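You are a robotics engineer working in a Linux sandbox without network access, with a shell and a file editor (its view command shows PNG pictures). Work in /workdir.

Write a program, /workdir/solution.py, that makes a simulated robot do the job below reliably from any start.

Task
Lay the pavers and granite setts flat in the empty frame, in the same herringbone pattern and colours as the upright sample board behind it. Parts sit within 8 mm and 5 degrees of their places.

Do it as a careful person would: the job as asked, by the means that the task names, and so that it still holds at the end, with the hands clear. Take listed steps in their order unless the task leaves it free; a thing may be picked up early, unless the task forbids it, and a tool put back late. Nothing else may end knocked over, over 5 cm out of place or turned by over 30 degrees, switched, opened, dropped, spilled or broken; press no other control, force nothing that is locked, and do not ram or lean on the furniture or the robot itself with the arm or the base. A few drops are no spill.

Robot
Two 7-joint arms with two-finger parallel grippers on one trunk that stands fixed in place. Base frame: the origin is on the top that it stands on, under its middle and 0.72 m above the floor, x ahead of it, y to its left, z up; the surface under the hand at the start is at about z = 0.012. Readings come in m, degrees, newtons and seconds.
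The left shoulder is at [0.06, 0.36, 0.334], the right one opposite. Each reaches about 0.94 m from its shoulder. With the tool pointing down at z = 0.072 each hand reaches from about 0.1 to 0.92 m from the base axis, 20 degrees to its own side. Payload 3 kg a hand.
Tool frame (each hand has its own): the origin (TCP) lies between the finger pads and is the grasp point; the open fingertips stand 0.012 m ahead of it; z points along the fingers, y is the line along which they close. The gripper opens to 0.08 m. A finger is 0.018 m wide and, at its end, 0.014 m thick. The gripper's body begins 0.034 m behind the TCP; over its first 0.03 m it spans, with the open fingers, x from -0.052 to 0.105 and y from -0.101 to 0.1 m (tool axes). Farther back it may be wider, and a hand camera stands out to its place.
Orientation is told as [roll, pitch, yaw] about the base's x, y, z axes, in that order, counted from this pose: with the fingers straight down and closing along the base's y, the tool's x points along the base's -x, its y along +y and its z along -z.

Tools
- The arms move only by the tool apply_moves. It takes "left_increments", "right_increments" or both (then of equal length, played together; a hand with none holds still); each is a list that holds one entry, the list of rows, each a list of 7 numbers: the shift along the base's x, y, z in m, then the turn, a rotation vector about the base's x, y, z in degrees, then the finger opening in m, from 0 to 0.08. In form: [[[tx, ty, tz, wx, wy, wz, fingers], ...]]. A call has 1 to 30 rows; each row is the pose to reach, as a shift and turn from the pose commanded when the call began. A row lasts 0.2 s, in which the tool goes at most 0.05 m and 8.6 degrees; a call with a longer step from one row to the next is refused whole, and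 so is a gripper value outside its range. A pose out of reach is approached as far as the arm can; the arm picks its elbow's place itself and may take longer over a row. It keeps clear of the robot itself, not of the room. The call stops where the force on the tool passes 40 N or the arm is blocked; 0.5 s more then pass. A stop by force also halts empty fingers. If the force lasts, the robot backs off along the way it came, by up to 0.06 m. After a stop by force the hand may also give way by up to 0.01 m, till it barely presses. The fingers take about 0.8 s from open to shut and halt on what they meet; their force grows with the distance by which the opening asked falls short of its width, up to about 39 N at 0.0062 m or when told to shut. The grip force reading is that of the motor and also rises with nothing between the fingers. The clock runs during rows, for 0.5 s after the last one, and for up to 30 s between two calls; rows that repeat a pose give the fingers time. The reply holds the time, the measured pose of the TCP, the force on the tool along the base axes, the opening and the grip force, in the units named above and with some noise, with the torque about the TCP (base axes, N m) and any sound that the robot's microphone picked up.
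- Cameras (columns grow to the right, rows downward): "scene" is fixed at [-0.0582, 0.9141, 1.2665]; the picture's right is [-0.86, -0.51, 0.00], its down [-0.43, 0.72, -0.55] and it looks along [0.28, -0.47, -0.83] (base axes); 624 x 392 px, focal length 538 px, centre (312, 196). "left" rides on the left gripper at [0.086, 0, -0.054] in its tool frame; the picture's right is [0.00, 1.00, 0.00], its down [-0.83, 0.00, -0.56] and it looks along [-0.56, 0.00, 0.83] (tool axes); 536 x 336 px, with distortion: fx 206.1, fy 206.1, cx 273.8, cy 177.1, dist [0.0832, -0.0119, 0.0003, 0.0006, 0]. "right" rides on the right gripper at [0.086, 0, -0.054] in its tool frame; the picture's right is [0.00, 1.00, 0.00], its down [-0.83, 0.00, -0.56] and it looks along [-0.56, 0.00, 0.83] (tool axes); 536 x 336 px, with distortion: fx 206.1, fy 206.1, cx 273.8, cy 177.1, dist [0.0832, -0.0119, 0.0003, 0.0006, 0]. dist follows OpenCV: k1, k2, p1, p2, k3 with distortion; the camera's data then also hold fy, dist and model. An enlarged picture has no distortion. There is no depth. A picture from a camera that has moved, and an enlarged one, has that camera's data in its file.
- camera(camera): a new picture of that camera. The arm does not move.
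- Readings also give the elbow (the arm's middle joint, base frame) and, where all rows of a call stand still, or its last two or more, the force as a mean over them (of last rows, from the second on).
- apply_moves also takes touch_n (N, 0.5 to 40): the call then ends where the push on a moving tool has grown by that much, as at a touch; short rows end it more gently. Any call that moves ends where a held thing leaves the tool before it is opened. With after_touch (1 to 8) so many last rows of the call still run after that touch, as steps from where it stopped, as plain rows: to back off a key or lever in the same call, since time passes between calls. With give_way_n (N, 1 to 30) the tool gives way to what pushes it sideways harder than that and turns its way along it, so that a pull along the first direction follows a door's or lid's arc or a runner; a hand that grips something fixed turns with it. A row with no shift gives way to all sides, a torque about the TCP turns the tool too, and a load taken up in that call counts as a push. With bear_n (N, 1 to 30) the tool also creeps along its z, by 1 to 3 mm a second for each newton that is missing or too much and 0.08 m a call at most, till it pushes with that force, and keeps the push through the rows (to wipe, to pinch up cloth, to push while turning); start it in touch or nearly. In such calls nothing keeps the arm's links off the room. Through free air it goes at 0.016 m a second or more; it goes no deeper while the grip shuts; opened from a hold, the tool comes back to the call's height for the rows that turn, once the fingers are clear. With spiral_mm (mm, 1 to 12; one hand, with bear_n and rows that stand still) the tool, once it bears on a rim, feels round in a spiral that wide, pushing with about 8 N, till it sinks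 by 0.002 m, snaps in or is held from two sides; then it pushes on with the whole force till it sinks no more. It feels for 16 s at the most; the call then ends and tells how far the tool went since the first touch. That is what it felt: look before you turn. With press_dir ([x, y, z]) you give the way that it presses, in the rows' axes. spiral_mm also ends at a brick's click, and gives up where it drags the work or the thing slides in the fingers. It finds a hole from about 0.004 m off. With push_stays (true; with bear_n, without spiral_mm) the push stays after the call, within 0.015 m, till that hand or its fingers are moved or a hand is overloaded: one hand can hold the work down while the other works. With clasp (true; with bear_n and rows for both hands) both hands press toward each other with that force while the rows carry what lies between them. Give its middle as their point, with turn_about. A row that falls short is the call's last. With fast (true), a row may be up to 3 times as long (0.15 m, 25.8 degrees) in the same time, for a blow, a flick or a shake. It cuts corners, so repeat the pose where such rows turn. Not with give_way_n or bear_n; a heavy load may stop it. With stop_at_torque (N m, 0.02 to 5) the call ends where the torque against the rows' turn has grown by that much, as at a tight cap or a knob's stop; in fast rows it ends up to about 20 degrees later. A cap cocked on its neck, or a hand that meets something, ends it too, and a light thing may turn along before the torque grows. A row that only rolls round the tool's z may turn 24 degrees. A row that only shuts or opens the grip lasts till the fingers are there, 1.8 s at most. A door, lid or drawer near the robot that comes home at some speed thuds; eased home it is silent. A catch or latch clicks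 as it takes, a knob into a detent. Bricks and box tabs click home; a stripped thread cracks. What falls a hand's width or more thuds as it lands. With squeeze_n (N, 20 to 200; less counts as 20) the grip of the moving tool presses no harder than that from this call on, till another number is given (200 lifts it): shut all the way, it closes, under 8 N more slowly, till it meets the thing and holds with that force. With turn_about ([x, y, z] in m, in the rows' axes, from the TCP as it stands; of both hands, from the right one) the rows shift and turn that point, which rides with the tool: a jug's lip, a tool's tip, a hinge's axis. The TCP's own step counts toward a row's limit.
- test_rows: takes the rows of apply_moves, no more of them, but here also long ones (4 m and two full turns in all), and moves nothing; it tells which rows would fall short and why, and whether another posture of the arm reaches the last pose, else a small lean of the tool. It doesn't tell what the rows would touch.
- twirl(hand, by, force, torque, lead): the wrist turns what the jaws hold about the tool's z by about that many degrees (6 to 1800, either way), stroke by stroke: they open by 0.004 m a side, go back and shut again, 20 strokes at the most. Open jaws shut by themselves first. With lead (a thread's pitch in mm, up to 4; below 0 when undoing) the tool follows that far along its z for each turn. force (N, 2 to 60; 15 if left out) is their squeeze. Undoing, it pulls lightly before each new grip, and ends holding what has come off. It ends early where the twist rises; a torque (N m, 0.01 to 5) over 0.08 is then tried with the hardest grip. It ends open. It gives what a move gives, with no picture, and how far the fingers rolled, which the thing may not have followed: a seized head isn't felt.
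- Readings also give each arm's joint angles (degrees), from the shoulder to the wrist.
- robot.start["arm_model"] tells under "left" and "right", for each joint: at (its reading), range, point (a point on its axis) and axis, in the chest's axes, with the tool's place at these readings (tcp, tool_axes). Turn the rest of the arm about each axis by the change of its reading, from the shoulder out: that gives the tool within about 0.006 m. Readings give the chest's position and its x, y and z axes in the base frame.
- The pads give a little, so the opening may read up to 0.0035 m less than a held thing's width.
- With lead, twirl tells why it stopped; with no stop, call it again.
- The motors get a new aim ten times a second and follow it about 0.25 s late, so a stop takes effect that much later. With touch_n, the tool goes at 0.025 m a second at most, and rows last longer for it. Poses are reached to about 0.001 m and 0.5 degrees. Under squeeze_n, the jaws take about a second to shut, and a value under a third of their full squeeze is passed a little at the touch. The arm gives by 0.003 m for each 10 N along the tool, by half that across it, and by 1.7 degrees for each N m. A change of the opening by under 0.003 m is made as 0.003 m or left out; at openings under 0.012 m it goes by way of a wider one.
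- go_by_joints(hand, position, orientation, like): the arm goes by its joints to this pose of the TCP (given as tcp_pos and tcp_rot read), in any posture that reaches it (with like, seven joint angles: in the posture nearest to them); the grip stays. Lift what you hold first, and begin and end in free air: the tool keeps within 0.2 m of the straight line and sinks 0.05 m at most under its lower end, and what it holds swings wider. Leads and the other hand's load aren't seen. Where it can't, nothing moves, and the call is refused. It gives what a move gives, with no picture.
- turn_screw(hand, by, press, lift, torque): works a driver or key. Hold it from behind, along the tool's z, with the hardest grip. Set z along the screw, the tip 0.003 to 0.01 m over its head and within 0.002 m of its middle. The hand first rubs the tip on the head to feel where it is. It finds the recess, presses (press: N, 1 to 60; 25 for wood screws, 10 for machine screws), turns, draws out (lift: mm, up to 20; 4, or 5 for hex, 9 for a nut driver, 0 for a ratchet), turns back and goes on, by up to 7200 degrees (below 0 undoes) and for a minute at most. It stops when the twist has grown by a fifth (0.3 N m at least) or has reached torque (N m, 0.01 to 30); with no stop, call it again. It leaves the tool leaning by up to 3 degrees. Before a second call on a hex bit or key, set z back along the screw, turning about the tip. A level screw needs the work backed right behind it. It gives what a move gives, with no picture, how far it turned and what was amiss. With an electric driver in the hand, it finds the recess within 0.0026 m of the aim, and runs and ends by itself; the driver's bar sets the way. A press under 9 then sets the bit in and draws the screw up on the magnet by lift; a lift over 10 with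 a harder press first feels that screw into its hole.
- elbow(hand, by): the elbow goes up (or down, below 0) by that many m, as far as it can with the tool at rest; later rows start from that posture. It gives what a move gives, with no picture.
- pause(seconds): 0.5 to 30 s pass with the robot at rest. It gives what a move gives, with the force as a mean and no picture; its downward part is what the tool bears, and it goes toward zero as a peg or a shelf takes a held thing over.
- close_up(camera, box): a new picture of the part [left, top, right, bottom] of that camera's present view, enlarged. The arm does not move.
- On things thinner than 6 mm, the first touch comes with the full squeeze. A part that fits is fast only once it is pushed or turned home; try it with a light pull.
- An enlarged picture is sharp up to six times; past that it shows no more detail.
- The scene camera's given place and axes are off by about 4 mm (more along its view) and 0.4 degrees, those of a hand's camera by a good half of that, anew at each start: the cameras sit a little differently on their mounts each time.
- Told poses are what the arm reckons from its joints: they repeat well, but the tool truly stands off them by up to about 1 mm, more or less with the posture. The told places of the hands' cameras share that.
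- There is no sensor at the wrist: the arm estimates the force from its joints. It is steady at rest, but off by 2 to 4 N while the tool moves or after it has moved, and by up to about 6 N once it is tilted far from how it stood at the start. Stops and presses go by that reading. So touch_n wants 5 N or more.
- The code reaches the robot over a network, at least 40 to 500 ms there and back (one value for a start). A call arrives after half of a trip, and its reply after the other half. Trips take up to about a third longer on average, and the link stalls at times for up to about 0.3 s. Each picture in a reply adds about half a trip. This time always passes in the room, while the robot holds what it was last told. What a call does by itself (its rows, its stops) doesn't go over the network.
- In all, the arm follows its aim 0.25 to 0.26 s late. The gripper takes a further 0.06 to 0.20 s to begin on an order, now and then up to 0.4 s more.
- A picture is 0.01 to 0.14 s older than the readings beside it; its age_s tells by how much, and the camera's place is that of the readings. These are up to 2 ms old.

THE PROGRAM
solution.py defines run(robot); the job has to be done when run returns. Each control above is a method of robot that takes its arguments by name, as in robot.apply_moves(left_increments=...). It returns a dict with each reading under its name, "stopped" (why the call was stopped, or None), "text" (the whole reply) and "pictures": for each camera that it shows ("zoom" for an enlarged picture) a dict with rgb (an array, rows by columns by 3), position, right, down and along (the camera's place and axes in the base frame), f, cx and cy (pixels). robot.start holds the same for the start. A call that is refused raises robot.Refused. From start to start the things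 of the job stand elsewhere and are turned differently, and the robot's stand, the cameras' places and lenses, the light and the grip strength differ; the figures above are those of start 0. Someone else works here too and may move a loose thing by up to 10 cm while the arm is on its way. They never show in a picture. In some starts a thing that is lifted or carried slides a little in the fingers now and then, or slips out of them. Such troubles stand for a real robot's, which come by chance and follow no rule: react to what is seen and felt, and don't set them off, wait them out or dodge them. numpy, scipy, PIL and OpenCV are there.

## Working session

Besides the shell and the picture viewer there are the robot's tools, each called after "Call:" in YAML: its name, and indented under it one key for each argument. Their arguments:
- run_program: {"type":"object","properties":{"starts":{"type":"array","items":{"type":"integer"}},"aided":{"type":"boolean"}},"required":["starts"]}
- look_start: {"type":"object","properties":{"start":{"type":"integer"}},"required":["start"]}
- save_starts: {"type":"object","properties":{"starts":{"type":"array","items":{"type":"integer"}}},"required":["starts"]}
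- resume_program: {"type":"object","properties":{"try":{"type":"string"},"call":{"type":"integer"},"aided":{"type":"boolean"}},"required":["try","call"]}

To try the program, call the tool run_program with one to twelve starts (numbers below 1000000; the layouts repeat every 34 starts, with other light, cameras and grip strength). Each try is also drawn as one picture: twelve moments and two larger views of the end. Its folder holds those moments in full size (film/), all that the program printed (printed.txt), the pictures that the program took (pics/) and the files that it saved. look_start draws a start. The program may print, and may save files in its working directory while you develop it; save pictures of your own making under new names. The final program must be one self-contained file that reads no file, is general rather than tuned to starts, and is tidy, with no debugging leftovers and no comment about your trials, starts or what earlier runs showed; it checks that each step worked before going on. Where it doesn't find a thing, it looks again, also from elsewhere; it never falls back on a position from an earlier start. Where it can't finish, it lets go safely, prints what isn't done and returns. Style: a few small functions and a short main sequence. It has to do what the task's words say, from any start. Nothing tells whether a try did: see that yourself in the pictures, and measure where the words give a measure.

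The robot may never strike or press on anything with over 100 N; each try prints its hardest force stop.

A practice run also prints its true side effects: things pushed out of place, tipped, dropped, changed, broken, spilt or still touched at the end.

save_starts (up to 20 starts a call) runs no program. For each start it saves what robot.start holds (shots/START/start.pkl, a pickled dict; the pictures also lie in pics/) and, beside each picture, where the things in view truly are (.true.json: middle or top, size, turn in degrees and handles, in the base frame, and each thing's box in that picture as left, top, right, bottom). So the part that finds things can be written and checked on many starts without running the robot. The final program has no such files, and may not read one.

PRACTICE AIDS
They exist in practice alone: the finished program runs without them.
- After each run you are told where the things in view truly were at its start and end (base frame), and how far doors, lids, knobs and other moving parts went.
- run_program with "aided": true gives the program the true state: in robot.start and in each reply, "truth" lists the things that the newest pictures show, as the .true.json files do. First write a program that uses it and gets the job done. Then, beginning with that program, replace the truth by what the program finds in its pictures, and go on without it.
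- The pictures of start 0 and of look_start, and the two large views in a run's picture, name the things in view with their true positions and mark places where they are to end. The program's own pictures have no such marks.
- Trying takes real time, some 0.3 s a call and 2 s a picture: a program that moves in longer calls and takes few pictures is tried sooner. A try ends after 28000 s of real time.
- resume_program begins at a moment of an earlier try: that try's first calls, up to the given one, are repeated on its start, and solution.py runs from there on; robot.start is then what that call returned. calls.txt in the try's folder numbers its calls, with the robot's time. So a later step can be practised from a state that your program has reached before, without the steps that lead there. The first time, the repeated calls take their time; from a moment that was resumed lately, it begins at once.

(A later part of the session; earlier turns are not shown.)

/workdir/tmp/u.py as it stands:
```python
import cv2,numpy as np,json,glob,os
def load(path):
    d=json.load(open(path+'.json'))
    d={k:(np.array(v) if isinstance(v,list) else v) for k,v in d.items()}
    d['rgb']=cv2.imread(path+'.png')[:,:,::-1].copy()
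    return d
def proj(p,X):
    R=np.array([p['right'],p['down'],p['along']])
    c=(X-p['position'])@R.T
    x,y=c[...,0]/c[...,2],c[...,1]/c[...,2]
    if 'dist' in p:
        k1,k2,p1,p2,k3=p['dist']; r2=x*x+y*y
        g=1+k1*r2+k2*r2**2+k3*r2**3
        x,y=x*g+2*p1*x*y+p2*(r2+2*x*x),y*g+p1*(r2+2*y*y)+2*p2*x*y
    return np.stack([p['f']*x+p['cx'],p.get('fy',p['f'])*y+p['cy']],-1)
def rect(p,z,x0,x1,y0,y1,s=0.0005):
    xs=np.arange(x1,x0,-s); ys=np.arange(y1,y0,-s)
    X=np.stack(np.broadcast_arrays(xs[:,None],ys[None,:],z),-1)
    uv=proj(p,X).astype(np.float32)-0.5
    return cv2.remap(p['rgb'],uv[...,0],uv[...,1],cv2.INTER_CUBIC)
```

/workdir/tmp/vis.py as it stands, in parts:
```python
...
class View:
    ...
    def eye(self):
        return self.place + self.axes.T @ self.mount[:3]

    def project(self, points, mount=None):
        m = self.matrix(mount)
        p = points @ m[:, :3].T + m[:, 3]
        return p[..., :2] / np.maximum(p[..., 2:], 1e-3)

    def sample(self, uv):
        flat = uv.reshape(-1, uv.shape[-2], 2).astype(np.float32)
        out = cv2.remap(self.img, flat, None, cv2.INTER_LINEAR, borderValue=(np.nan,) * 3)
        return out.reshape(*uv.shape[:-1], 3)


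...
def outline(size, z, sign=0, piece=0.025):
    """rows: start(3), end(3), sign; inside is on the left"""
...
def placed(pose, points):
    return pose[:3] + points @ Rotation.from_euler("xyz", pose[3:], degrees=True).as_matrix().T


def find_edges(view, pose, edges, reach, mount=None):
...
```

```bash
cd /workdir
cat > tmp/a.py <<'E'
from u import *
from vis import *
np.set_printoptions(precision=4,suppress=True,linewidth=170)
MO={1:[0.82,-1.03,-0.57,1.19,-0.25,4.83],3:[-0.32,2.58,-0.01,0.93,3.88,-5.67],7:[-2.36,0.64,-2.35,0.63,-5.41,2.47],8:[-1.44,0.04,-1.,1.13,-4.66,3.04],5:[1.5,0.34,-1.91,1.51,-2.66,-4.9],0:[-0.87,0.23,-7.4,-0.09,-3.5,7.65],10:[-0.28,-0.03,-2.56,0.97,-1.32,1.6]}
FY={1:.05,3:.05,7:.05,8:.15,5:0,0:.15,10:.05}
ims=[]
for s in MO:
    f=sorted(glob.glob(f'runs/004_start{s}/pics/*zoom.png'))
    m=np.array(MO[s])*1e-3
    ps=[load(f[i][:-4]) for i in (3,2,1)];V=[View(p,m) for p in ps]
    if s==1:
        p=ps[0];uv=np.array([[1243-1072,141],[1449-1072,141],[1446-1072,258],[1242-1072,258]],float)
        obj=np.array([[-.103,-.181,0],[-.103,.181,0],[.103,.181,0],[.103,-.181,0]])
        ok,rv,tv=cv2.solvePnP(obj,uv,V[0].lens,None,flags=cv2.SOLVEPNP_IPPE)
        R=V[0].axes.T@cv2.Rodrigues(rv)[0];c=V[0].eye()+V[0].axes.T@tv.ravel()
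        pose0=np.r_[c,Rotation.from_matrix(R).as_euler('xyz',degrees=True)];print(pose0)
    pose=pose0.copy();pose[1]+=FY[s]-.05;sc=1
    for reach in (.012,.008,.004,.003):
        E=outline(np.array([.206,.362]),0,1);M=[]
        for v in V:
            ok,n,l,_=find_edges(v,pose,E*[sc,sc,1,sc,sc,1,1],reach);M.append((v,ok,n,l))
        mid=(E[:,:3]+E[:,3:6])/2
        r=lambda x:np.concatenate([((v.project(placed(x[:6],mid*x[6]))*n).sum(1)-l)[ok] for v,ok,n,l in M])
        x=least_squares(r,np.r_[pose,sc],loss='cauchy',f_scale=reach*100,x_scale=[.001]*3+[1]*3+[.01]).x;pose,sc=x[:6],x[6]
    print(s,x,np.median(abs(r(x))))
    if s in(1,8):
      for p,v in zip(ps,V):
        im=p['rgb'][:,:,::-1].copy();cv2.polylines(im,[v.project(placed(pose,mid*sc)).round().astype(int)],True,(0,255,0));ims.append(im)
cv2.imwrite('tmp/m1.png',np.vstack([np.hstack(ims[:3]),np.hstack(ims[3:])]))
# side elevation from a scene picture: plane y = board side
import pickle
o=[]
for s,y in((8,.15+.195),(4,.15+.195)):
    p=pickle.load(open(f'shots/{s}/start.pkl','rb'))['pictures']['scene']
    xs=np.arange(0.5,0.9,0.0005);zs=np.arange(0.3,-0.03,-0.0005)
    X=np.stack(np.broadcast_arrays(xs[None],y,zs[:,None]),-1);uv=proj(p,X).astype(np.float32)-.5
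    im=cv2.remap(p['rgb'],uv[...,0],uv[...,1],cv2.INTER_CUBIC)[:,:,::-1].copy()
    im[::100]=(0,255,0);im[:,::100]=(0,255,0);o.append(im)
cv2.imwrite('tmp/m2.png',np.hstack(o))
E
python3 tmp/a.py
```

```text
[  0.6792   0.0619   0.14    -4.8245 -52.5248  -1.7618]
1 [  0.6686   0.0541   0.1427  -1.3243 -55.9944  -1.2557   0.9685] 0.38517139200554595
3 [  0.6569   0.0493   0.1507   0.3772 -54.0633  -0.5453   0.9239] 0.16814212120115712
7 [  0.6694   0.0541   0.1423  -1.3295 -55.4087  -1.3571   0.969 ] 0.39935262067122324
8 [  0.6697   0.1554   0.1468  -6.0896 -54.585    0.7965   0.9882] 0.2812690008857146
5 [  0.6709   0.0035   0.1435  -1.9163 -54.9322  -0.1057   0.9635] 0.40508588107560684
0 [  0.6783   0.1582   0.1414  -6.9305 -53.8698   2.1767   1.0146] 0.2286678133041562
10 [  0.6692   0.0533   0.1424  -1.2342 -56.3175  -1.4821   0.9697] 0.30699438065781237
```

View /workdir/tmp/m2.png

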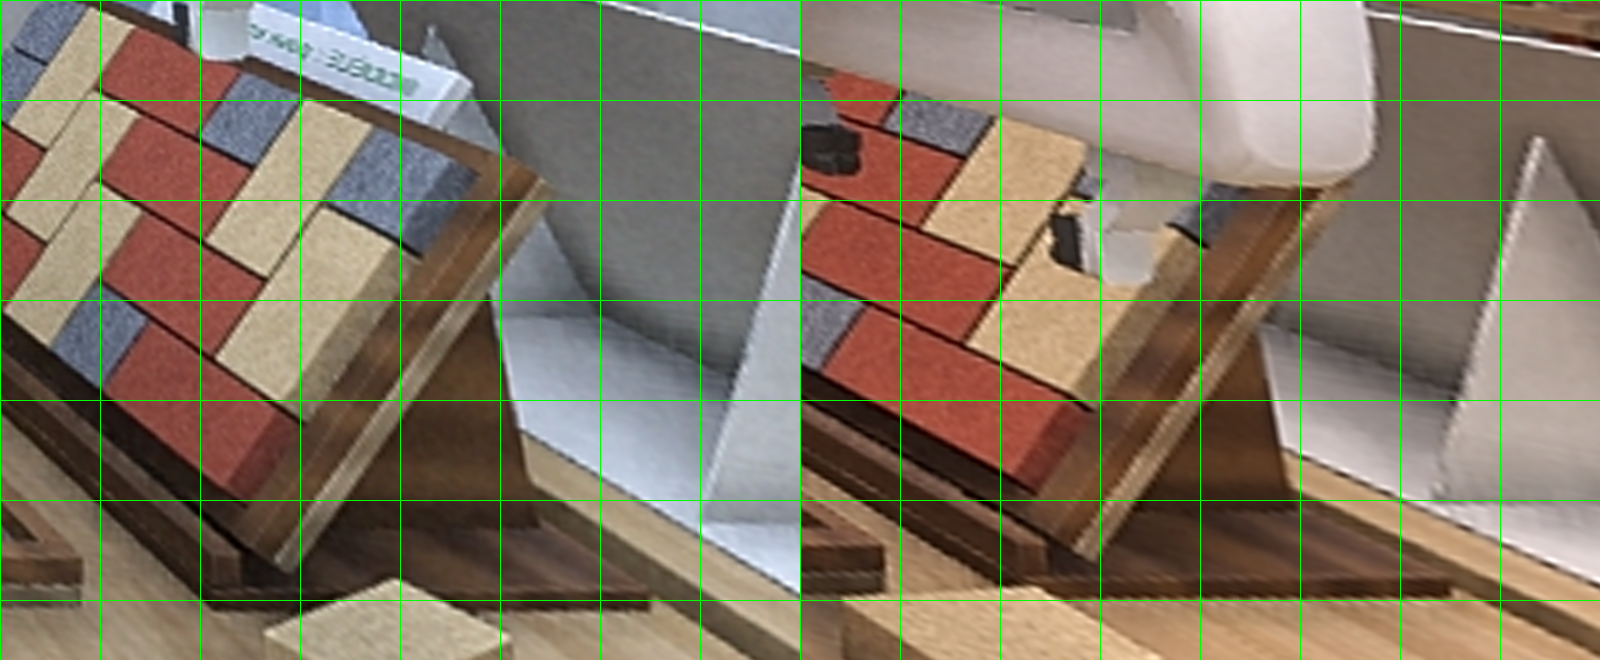

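```bash
cd /workdir; cat > tmp/a.py <<'E'
from u import *
from vis import *
from scipy.optimize import minimize
np.set_printoptions(precision=4,suppress=True,linewidth=170)
MO={1:[0.82,-1.03,-0.57,1.19,-0.25,4.83],3:[-0.32,2.58,-0.01,0.93,3.88,-5.67],7:[-2.36,0.64,-2.35,0.63,-5.41,2.47],8:[-1.44,0.04,-1.,1.13,-4.66,3.04],5:[1.5,0.34,-1.91,1.51,-2.66,-4.9],0:[-0.87,0.23,-7.4,-0.09,-3.5,7.65],10:[-0.28,-0.03,-2.56,0.97,-1.32,1.6]}
FY={1:.05,3:.05,7:.05,8:.15,5:0,0:.15,10:.05}
ids=["aabcdde","fggchii","fjkkhlm","njopplq"]
J=[]
for r in range(4):
  for c in range(7):
    for t in np.linspace(-.4,.4,8):
      if c<6 and ids[r][c]!=ids[r][c+1]: J.append([(r-1.5+t)*.052,(3-c-.5)*.052,0])
      if r<3 and ids[r][c]!=ids[r+1][c]: J.append([(r-1+0)*.052,(3-c+t)*.052,0])
J=np.array(J);ims=[]
for s in MO:
    f=sorted(glob.glob(f'runs/004_start{s}/pics/*zoom.png'))
    m=np.array(MO[s])*1e-3
    ps=[load(f[i][:-4]) for i in (3,2,7)];V=[View(p,m) for p in ps];I=[v.img.copy() for v in V]
    x=np.array([679,FY[s]*1e3,140,0,-55,0.,100])
    for sg in (3,1.5,.8):
        for v,i in zip(V,I): v.img=cv2.GaussianBlur(i,(0,0),sg)-cv2.GaussianBlur(i,(0,0),sg*2.5)
        c=lambda x:sum(np.nansum(v.sample(v.project(placed(np.r_[x[:3]/1e3,x[3:6]],J*x[6]/100))[None])[...,0]) for v in V)
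        x=minimize(c,x,method='Nelder-Mead',options=dict(initial_simplex=np.vstack([x,x+np.eye(7)*sg]),maxfev=1500)).x
    print(s,x,c(x))
E
python3 tmp/a.py
```

```text
1 [680.709   51.0115 137.5834  -0.3831 -55.076    0.3446 100.0098] -198.28131
3 [683.0179  49.2698 135.3246  -0.255  -54.8317  -0.3265 100.575 ] -293.77695
7 [681.0838  51.0756 136.5848  -0.5516 -54.8644   0.3346 100.1391] -195.71906
8 [681.785  151.808  136.9247  -0.2931 -54.9243   0.4205 100.0353] -310.46866
5 [680.7844  -0.9719 137.018   -0.3488 -54.916   -0.0252 100.0766] -219.6304
0 [679.9037 151.4562 137.6553  -0.4008 -54.7857   0.5386  99.9906] -147.70474
10 [681.6665  50.4662 136.6957  -0.4067 -54.8998   0.0297 100.314 ] -140.04228
```

```bash
cd /workdir
cat > solution.py <<'E'
import numpy as np, time, json
from scipy.spatial.transform import Rotation as Rot
LOG=open('log.txt','w')
def log(*a): print(*a,file=LOG,flush=True)
class A:
    def __init__(s,robot,hand):
        s.robot=robot;s.hand=hand;s.st=robot.start
        s.p=np.array(s.st[hand+'_tcp_pos']);s.R=Rot.from_euler('xyz',s.st[hand+'_tcp_rot'],degrees=True)
    def rows(s,pos,rpy,w,hold=1):
        R1=Rot.from_euler('xyz',rpy,degrees=True)
        d=np.array(pos)-s.p; rv=(R1*s.R.inv()).as_rotvec(degrees=True)
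        n=int(max(1,np.ceil(np.linalg.norm(d)/0.04),np.ceil(np.linalg.norm(rv)/8)))
        rows=[[*(d*min(1,(i+1)/n)),*(rv*min(1,(i+1)/n)),w] for i in range(n+hold)]
        return {s.hand+'_increments':[[[float(x) for x in q] for q in rows]]}
    def move(s,pos,rpy,w,hold=1,**kw):
        r=s.robot.apply_moves(**s.rows(pos,rpy,w,hold),**kw)
        s.p=np.array(pos,float);s.R=Rot.from_euler('xyz',rpy,degrees=True)
        h=s.hand
        log(h,pos,rpy,w,'->',np.round((r[h+'_tcp_pos']-s.p)*1e3,1),r[h+'_tcp_rot'],r[h+'_width'],r[h+'_finger_force'],r[h+'_contact_force'],r['stopped'],r['clock'])
        if r['stopped']: s.p=np.array(r[h+'_tcp_pos'])
        return r
    def park(s,y):
        r=s.robot.go_by_joints(hand=s.hand,position=[0.40,y,0.35],orientation=[0,0,0],like=[0,-35,0,145,0,70,0])
        s.p=np.array([0.40,y,0.35]);s.R=Rot.identity();log(r[s.hand+'_tcp_pos'],r[s.hand+'_joint angles'],r['stopped'],r['clock'])
    def look(s):
        return s.robot.close_up(camera=s.hand,box=[0,0,536,336])

def run(robot):
    L,R=A(robot,'left'),A(robot,'right')
    for a in (L,R):
        a.move([a.p[0]-0.03,a.p[1],0.37],[0,0,0],0.08)
    L.park(0.45);R.park(-0.45)
    for a,p,y in ((L,[0.199,0.262,0.034],-14),(L,[0.199,0.262,0.034],-104),(L,[0.235,0.401,0.034],16),(L,[0.235,0.401,0.034],-74),(L,[0.235,0.401,0.034],-164),(R,[0.199,0.262,0.034],76),(R,[0.199,0.262,0.034],-14),(R,[0.235,0.401,0.034],106),(R,[0.235,0.401,0.034],16),(R,[0.13,0.0,0.034],0)):
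        r=robot.test_rows(**a.rows(p,[0,0,y],0.06,0));log(a.hand,p,y,{k:v for k,v in r.items() if k!='truth'})
    # centred red paver, 8 mm deep
    R.move([0.422,-0.29,0.12],[0,0,-7],0.06);R.look()
    R.move([0.422,-0.29,0.052],[0,0,-7],0.06)
    R.move([0.422,-0.29,0.034],[0,0,-7],0.06,touch_n=8)
    R.move([0.422,-0.29,0.034],[0,0,-7],0.0,0);R.look()
    R.move([0.422,-0.29,0.095],[0,0,-7],0.0);R.look()
    R.move([0.425,0.15,0.095],[0,0,90],0.0);R.look()
    for d in (0.0003,0.0006,0.0009,0.0012,0.0009,0.0006,0.0003,0): R.move([0.425+d,0.15+d,0.095],[0,0,90+d*500],0.0,0)
    R.move([0.425,0.15,0.055],[0,0,90],0.0,touch_n=8);R.look()
    r=R.move([0.425,0.15,0.055],[0,0,90],0.058,0);log(r['text'][-300:]);R.look()
    R.move([0.425,0.15,0.12],[0,0,90],0.058);r=R.look();log([t for t in r['truth'] if t['centre'][2]>0.02])
    # beige paver, 25 mm off centre, 6 mm deep
    c=np.array([0.586,-0.219])-0.025*np.array([np.cos(np.radians(-18)),np.sin(np.radians(-18))])
    R.move([*c,0.12],[0,0,-18],0.06);R.look()
    R.move([*c,0.052],[0,0,-18],0.06)
    R.move([*c,0.036],[0,0,-18],0.06,touch_n=8)
    R.move([*c,0.036],[0,0,-18],0.0,0);R.look()
    R.move([*c,0.095],[0,0,-18],0.0);R.look()
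    R.move([0.40,0.045,0.095],[0,0,0],0.0);r=R.look();log([t for t in r['truth'] if t['centre'][2]>0.02])
    R.move([0.40,0.045,0.055],[0,0,0],0.0,touch_n=8)
    R.move([0.40,0.045,0.055],[0,0,0],0.058,0)
    R.move([0.40,0.045,0.12],[0,0,0],0.058);r=R.look();log([t for t in r['truth'] if t['centre'][2]>0.02])
    # sett, 3 mm deep
    R.move([0.25,-0.05,0.12],[0,0,90],0.06);R.look()
    R.move([0.25,-0.05,0.039],[0,0,90],0.06,touch_n=8)
    R.move([0.25,-0.05,0.039],[0,0,90],0.0,0)
    R.move([0.25,-0.05,0.095],[0,0,90],0.0)
    R.move([0.37,0.15,0.095],[0,0,0],0.0);r=R.look();log([t for t in r['truth'] if t['centre'][2]>0.02])
E
```

```text
(no output)
```

Call:
run_program:
  starts: [0]
  aided: true

```text
start 0: the program ran to its end; ended at 62 s after 59 calls; force stops 0; side effects: wj grey is still touched; picture: runs/005_start0/film.png
truly, at the start (base frame, m): granite sett middle [0.221, 0.184, 0.015], turned 72.0 degrees; beige paver middle [0.586, -0.324, 0.015], turned -10.0 degrees; beige paver middle [0.595, -0.106, 0.015], turned 25.0 degrees; granite sett middle [0.254, 0.102, 0.015], turned -92.0 degrees; red paver middle [0.415, 0.505, 0.015], turned 1.0 degrees; red paver middle [0.639, 0.537, 0.015], turned -15.0 degrees; red paver middle [0.347, 0.405, 0.015], turned 30.0 degrees; red paver middle [0.451, -0.104, 0.015], turned -2.0 degrees; granite sett middle [0.199, 0.262, 0.015], turned -104.0 degrees; beige paver middle [0.375, 0.606, 0.015], turned -37.0 degrees; beige paver middle [0.557, 0.41, 0.015], turned 47.0 degrees; beige paver middle [0.586, -0.219, 0.015], turned -18.0 degrees; granite sett middle [0.235, 0.401, 0.015], turned -74.0 degrees; red paver middle [0.422, -0.29, 0.015], turned -7.0 degrees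; red paver middle [0.299, -0.137, 0.015], turned -26.0 degrees; granite sett middle [0.25, -0.05, 0.015], turned -90.0 degrees
truly, at the end (base frame, m): granite sett middle [0.221, 0.184, 0.015], turned 72.0 degrees; beige paver middle [0.586, -0.324, 0.015], turned -10.0 degrees; beige paver middle [0.595, -0.106, 0.015], turned 25.0 degrees; granite sett middle [0.254, 0.102, 0.015], turned -92.0 degrees; red paver middle [0.415, 0.505, 0.015], turned 1.0 degrees; red paver middle [0.639, 0.537, 0.015], turned -15.0 degrees; red paver middle [0.347, 0.405, 0.015], turned 30.0 degrees; red paver middle [0.451, -0.104, 0.015], turned -2.0 degrees; granite sett middle [0.199, 0.262, 0.015], turned -104.0 degrees; beige paver middle [0.375, 0.606, 0.015], turned -37.0 degrees; beige paver middle [0.557, 0.41, 0.015], turned 47.0 degrees; beige paver middle [0.424, 0.046, 0.027], turned -1.0 degrees; granite sett middle [0.226, 0.022, 0.015], turned -109.0 degrees; granite sett middle [0.235, 0.401, 0.015], turned -74.0 degrees; red paver middle [0.426, 0.15, 0.027], turned 91.0 degrees; granite sett middle [0.37, 0.149, 0.071], turned -180.0 degrees
```

```bash
cd /workdir; d=$(ls -d runs/*_start0 | tail -1); ls $d; cat $d/log.txt $d/*/log.txt 2>/dev/null | sed 's/np.float64//g' | cut -c1-420; python3 -c "
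import cv2,numpy as np,glob
f=sorted(glob.glob('$d/pics/*zoom.png'));I=[cv2.imread(x) for x in f];I+=[I[0]*0]*(-len(I)%3)
cv2.imwrite('tmp/m1.png',np.vstack([np.hstack(I[i:i+3]) for i in range(0,len(I),3)]))
"
```

```text
calls.txt
film
film.png
log.txt
pics
printed.txt
solution.py
left [(0.2982), (0.4952), 0.37] [0, 0, 0] 0.08 -> [-0.4  0.   0.2] [0.0, -0.1, 0.0] 0.08 0.1 [-0.4, -3.0, -0.6] None 1.4
right [(0.4505), (0.0642), 0.37] [0, 0, 0] 0.08 -> [0.3 0.3 0.2] [0.0, -0.1, 0.0] 0.08 0.1 [0.0, 0.4, -0.5] None 3.0
[0.3999, 0.45, 0.3504] [-5.4, -36.7, -8.3, 150.1, -5.7, 66.5, -9.7] None 4.4
[0.3999, -0.4504, 0.3499] [-5.4, -36.8, -8.6, 150.3, -5.5, 66.2, -9.8] None 6.8
left [0.199, 0.262, 0.034] -14 {'stopped': None, 'text': "left hand would fall short: row 5, 6, 7, 8, 9, 10, 11 (row 5: the arm would meet the robot's body; short by 0.005 m and 0.0 degrees; no clear posture reaches the last pose from here; it does with the tool turned by [7.0, 29.0, 0.0] degrees about the base axes)", 'left hand would fall short': "row 5, 6, 7, 8, 9, 10, 11 (row 5: the arm would meet the robot's bod
left [0.199, 0.262, 0.034] -104 {'stopped': None, 'text': "left hand would fall short: row 6, 7, 8, 9, 10, 11, 12, 13 (row 6: the arm would meet the robot's body; short by 0.008 m and 2.0 degrees; no clear posture reaches the last pose from here; it does with the tool turned by [7.0, 29.0, 0.0] degrees about the base axes)", 'left hand would fall short': "row 6, 7, 8, 9, 10, 11, 12, 13 (row 6: the arm would meet the 
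left [0.235, 0.401, 0.034] 16 {'stopped': None, 'text': "left hand would fall short: row 6, 7, 8, 9 (row 6: the arm would meet the robot's body; short by 0.04 m and 2.0 degrees; no clear posture reaches the last pose from here; it does with the tool turned by [-26.0, 15.0, 0.0] degrees about the base axes)", 'left hand would fall short': "row 6, 7, 8, 9 (row 6: the arm would meet the robot's body; short by 0.04 m and
left [0.235, 0.401, 0.034] -74 {'stopped': None, 'text': "left hand would fall short: row 6, 7, 8, 9, 10 (row 6: the arm would meet the robot's body; short by 0.031 m and 6.0 degrees; no clear posture reaches the last pose from here; it does with the tool turned by [-8.0, 29.0, 0.0] degrees about the base axes)", 'left hand would fall short': "row 6, 7, 8, 9, 10 (row 6: the arm would meet the robot's body; short by 0
left [0.235, 0.401, 0.034] -164 {'stopped': None, 'text': "left hand would fall short: row 11, 12, 13, 14, 15, 16, 17, 18, 19, 20, 21 (row 11: the arm would meet the robot's body; short by 0.004 m and 2.0 degrees; another posture of the arm reaches the last pose)", 'left hand would fall short': "row 11, 12, 13, 14, 15, 16, 17, 18, 19, 20, 21 (row 11: the arm would meet the robot's body; short by 0.004 m and 2.0 degre
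right [0.199, 0.262, 0.034] 76 {'stopped': None, 'text': "right hand would fall short: row 21 (row 21: the arm would meet the robot's body; short by 0.038 m and 4.0 degrees; no clear posture reaches the last pose from here; it does with the tool turned by [7.0, 29.0, 0.0] degrees about the base axes)", 'right hand would fall short': "row 21 (row 21: the arm would meet the robot's body; short by 0.038 m and 4.0 degree
right [0.199, 0.262, 0.034] -14 {'stopped': None, 'text': "right hand would fall short: row 21 (row 21: the arm would meet the robot's body; short by 0.037 m and 1.0 degrees; no clear posture reaches the last pose from here; it does with the tool turned by [7.0, 29.0, 0.0] degrees about the base axes)", 'right hand would fall short': "row 21 (row 21: the arm would meet the robot's body; short by 0.037 m and 1.0 degre
right [0.235, 0.401, 0.034] 106 {'stopped': None, 'text': "right hand would fall short: row 22, 23, 24 (row 22: the arm would meet the robot's body; short by 0.025 m and 3.0 degrees; no clear posture reaches the last pose from here)", 'right hand would fall short': "row 22, 23, 24 (row 22: the arm would meet the robot's body; short by 0.025 m and 3.0 degrees; no clear posture reaches the last pose from here)", 'pictu
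right [0.235, 0.401, 0.034] 16 {'stopped': None, 'text': "right hand would fall short: row 22, 23, 24 (row 22: the arm would meet the robot's body; short by 0.019 m and 0.0 degrees; no clear posture reaches the last pose from here)", 'right hand would fall short': "row 22, 23, 24 (row 22: the arm would meet the robot's body; short by 0.019 m and 0.0 degrees; no clear posture reaches the last pose from here)", 'pictur
right [0.13, 0.0, 0.034] 0 {'stopped': None, 'text': 'right hand would fall short: row 9, 14, 16 (row 9: joint 2, 4 at its end (1 is at the shoulder); short by 0.029 m and 0.0 degrees; no clear posture reaches the last pose from here; it does with the tool turned by [-11.0, 11.0, 0.0] degrees about the base axes)', 'right hand would fall short': 'row 9, 14, 16 (row 9: joint 2, 4 at its end (1 is at the shoulder); sho
right [0.422, -0.29, 0.12] [0, 0, -7] 0.06 -> [ 0.  -0.2 -0.4] [0.1, 0.1, -7.0] 0.0601 0.1 [-1.3, -1.1, 1.7] None 10.1
right [0.422, -0.29, 0.052] [0, 0, -7] 0.06 -> [-0.7  0.2 -0.2] [0.1, 0.1, -7.0] 0.0601 0.0 [-0.4, 1.1, 0.1] None 11.4
right [0.422, -0.29, 0.034] [0, 0, -7] 0.06 -> [-0.4 -0.6 -0.5] [0.2, 0.0, -7.0] 0.0601 0.0 [-1.2, 0.5, 0.3] None 12.9
right [0.422, -0.29, 0.034] [0, 0, -7] 0.0 -> [-0.6 -0.6 -0.4] [0.2, 0.0, -7.0] 0.0499 38.9 [-1.6, -0.2, 0.7] None 14.5
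right [0.422, -0.29, 0.095] [0, 0, -7] 0.0 -> [-0.1  0.  -0.3] [0.2, 0.1, -7.1] 0.0499 38.9 [-1.0, -0.4, -3.7] None 15.8
right [0.425, 0.15, 0.095] [0, 0, 90] 0.0 -> [ 0.1 -0.1 -0.2] [0.0, -0.2, 90.0] 0.0499 39.0 [-0.7, -0.6, -2.1] None 19.4
right [0.4253, 0.1503, 0.095] [0, 0, 90.15] 0.0 -> [-0.1 -0.6  0. ] [0.0, -0.2, 89.9] 0.0499 39.1 [-0.7, -0.6, -2.1] None 20.3
right [0.4256, 0.15059999999999998, 0.095] [0, 0, 90.3] 0.0 -> [ 0.4 -0.3  0.3] [0.0, -0.2, 90.5] 0.0499 39.2 [-1.1, -0.8, -1.9] None 21.1
right [0.4259, 0.1509, 0.095] [0, 0, 90.45] 0.0 -> [ 0.  -0.6  0.2] [0.0, -0.2, 90.4] 0.0499 38.6 [-1.1, -0.9, -1.9] None 21.9
right [0.42619999999999997, 0.1512, 0.095] [0, 0, 90.6] 0.0 -> [0.1 0.5 0.5] [0.0, -0.2, 90.4] 0.0499 39.1 [-0.5, -0.9, -2.4] None 22.7
right [0.4259, 0.1509, 0.095] [0, 0, 90.45] 0.0 -> [-0.4  0.2  0. ] [0.0, -0.2, 90.4] 0.0499 39.0 [-0.1, 0.4, -2.7] None 23.5
right [0.4256, 0.15059999999999998, 0.095] [0, 0, 90.3] 0.0 -> [0.  0.6 0. ] [0.0, -0.2, 90.4] 0.0499 39.1 [-0.1, 0.4, -2.7] None 24.3
right [0.4253, 0.1503, 0.095] [0, 0, 90.15] 0.0 -> [ 0.  -0.2 -0.1] [0.0, -0.2, 90.4] 0.0499 39.1 [0.1, 0.8, -2.4] None 25.1
right [0.425, 0.15, 0.095] [0, 0, 90] 0.0 -> [ 0.1  0.3 -0.2] [0.0, -0.2, 89.9] 0.0499 39.7 [0.1, 0.9, -2.0] None 25.9
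right [0.425, 0.15, 0.055] [0, 0, 90] 0.0 -> [ 0.6 -0.3 -0.2] [0.0, -0.2, 89.9] 0.0499 39.6 [-1.0, 0.5, -1.1] None 28.3
right [0.425, 0.15, 0.055] [0, 0, 90] 0.058 -> [ 0.7 -0.2  0. ] [0.0, -0.2, 89.9] 0.0577 0.0 [-0.6, -0.4, 0.4] None 29.5
77
right_finger_force: 0.0
right_joint angles: [30.1, 40.9, 24.8, 108.0, -27.0, 36.8, -18.4]
right_elbow: [0.27, -0.1979, 0.5241]
right joints allow a turn about the tool's z of: [190.0, -210.0]
chest position: [-0.0001, -0.0002, 0.334]
chest axes: [[1.0, 0.0, 0.0], [0.0, 1.0, 0.0], [0.0, 0.0, 1.0]]
right [0.425, 0.15, 0.12] [0, 0, 90] 0.058 -> [0.  0.1 0. ] [0.0, -0.2, 89.9] 0.0577 0.0 [-0.5, 1.1, -0.2] None 30.8
[{'name': 'red paver', 'centre': [0.426, 0.15, 0.027], 'size': [0.102, 0.05, 0.03], 'yaw': 91.0, 'tilt': 0, 'foot_top_z': [0.012, 0.042]}]
right [(0.5622235870926211), (-0.2112745751406263), 0.12] [0, 0, -18] 0.06 -> [-0.5  0.1 -0.4] [-0.3, 0.1, -18.0] 0.0608 0.1 [-1.4, 1.1, 1.3] None 34.6
right [(0.5622235870926211), (-0.2112745751406263), 0.052] [0, 0, -18] 0.06 -> [-0.2  0.5 -0.3] [0.0, -0.1, -17.9] 0.0608 0.1 [-0.8, -1.2, 0.2] None 35.9
right [(0.5622235870926211), (-0.2112745751406263), 0.036] [0, 0, -18] 0.06 -> [-0.1 -0.   0. ] [0.0, -0.1, -17.9] 0.0608 0.0 [0.6, -0.5, 0.7] None 37.4
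right [(0.5622235870926211), (-0.2112745751406263), 0.036] [0, 0, -18] 0.0 -> [-0.2 -0.   0. ] [0.0, -0.1, -17.9] 0.0495 39.0 [0.1, -1.0, 0.5] None 39.1
right [(0.5622235870926211), (-0.2112745751406263), 0.095] [0, 0, -18] 0.0 -> [-0.6 -0.4 -0.4] [0.0, 0.1, -17.9] 0.0495 39.0 [-0.6, 0.0, -4.8] None 40.4
right [0.4, 0.045, 0.095] [0, 0, 0] 0.0 -> [-0.5 -0.1  0.3] [0.3, 0.0, 0.0] 0.0495 38.8 [-0.6, -0.7, -3.5] None 43.0
[{'name': 'beige paver', 'centre': [0.425, 0.045, 0.074], 'size': [0.102, 0.05, 0.03], 'yaw': 0.0, 'tilt': 0, 'foot_top_z': [0.059, 0.09]}, {'name': 'red paver', 'centre': [0.426, 0.15, 0.027], 'size': [0.102, 0.05, 0.03], 'yaw': 91.0, 'tilt': 0, 'foot_top_z': [0.012, 0.042]}]
right [0.4, 0.045, 0.055] [0, 0, 0] 0.0 -> [-0.4 -0.4  0. ] [0.2, -0.1, 0.0] 0.0495 38.8 [-2.1, -0.1, -1.3] None 45.5
right [0.4, 0.045, 0.055] [0, 0, 0] 0.058 -> [-0.5 -0.5 -0.2] [0.2, 0.0, 0.0] 0.0573 0.2 [-1.3, 0.3, 0.6] None 47.0
right [0.4, 0.045, 0.12] [0, 0, 0] 0.058 -> [-0.3  0.1 -0.3] [0.2, 0.0, 0.0] 0.0573 0.0 [-1.5, -0.1, -1.1] None 48.2
[{'name': 'beige paver', 'centre': [0.424, 0.046, 0.027], 'size': [0.102, 0.05, 0.03], 'yaw': -1.0, 'tilt': 0, 'foot_top_z': [0.012, 0.042]}, {'name': 'red paver', 'centre': [0.426, 0.15, 0.027], 'size': [0.102, 0.05, 0.03], 'yaw': 91.0, 'tilt': 0, 'foot_top_z': [0.012, 0.042]}]
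right [0.25, -0.05, 0.12] [0, 0, 90] 0.06 -> [ 0.1  0.  -0.3] [-0.1, -0.2, 89.8] 0.0605 0.2 [0.6, 1.7, 0.1] None 51.6
right [0.25, -0.05, 0.039] [0, 0, 90] 0.06 -> [0.  0.3 0.5] [-0.1, -0.1, 89.8] 0.0605 0.1 [0.6, -0.2, 1.5] None 55.8
right [0.25, -0.05, 0.039] [0, 0, 90] 0.0 -> [0.2 0.3 0.3] [-0.1, -0.2, 90.2] 0.0495 39.4 [0.3, 0.6, 1.6] None 57.5
right [0.25, -0.05, 0.095] [0, 0, 90] 0.0 -> [ 0.1 -0.4 -0.2] [-0.1, -0.1, 90.2] 0.0495 38.8 [-1.4, -0.2, -3.4] None 58.7
right [0.37, 0.15, 0.095] [0, 0, 0] 0.0 -> [-0.1 -0.3  0. ] [0.0, 0.1, 0.3] 0.0495 38.9 [-2.0, -0.8, -1.0] None 61.9
[{'name': 'beige paver', 'centre': [0.424, 0.046, 0.027], 'size': [0.102, 0.05, 0.03], 'yaw': -1.0, 'tilt': 0, 'foot_top_z': [0.012, 0.042]}, {'name': 'red paver', 'centre': [0.426, 0.15, 0.027], 'size': [0.102, 0.05, 0.03], 'yaw': 91.0, 'tilt': 0, 'foot_top_z': [0.012, 0.042]}, {'name': 'granite sett', 'centre': [0.37, 0.149, 0.071], 'size': [0.05, 0.05, 0.03], 'yaw': -180.0, 'tilt': 0, 'foot_top_z': [0.056, 0.086]}
```

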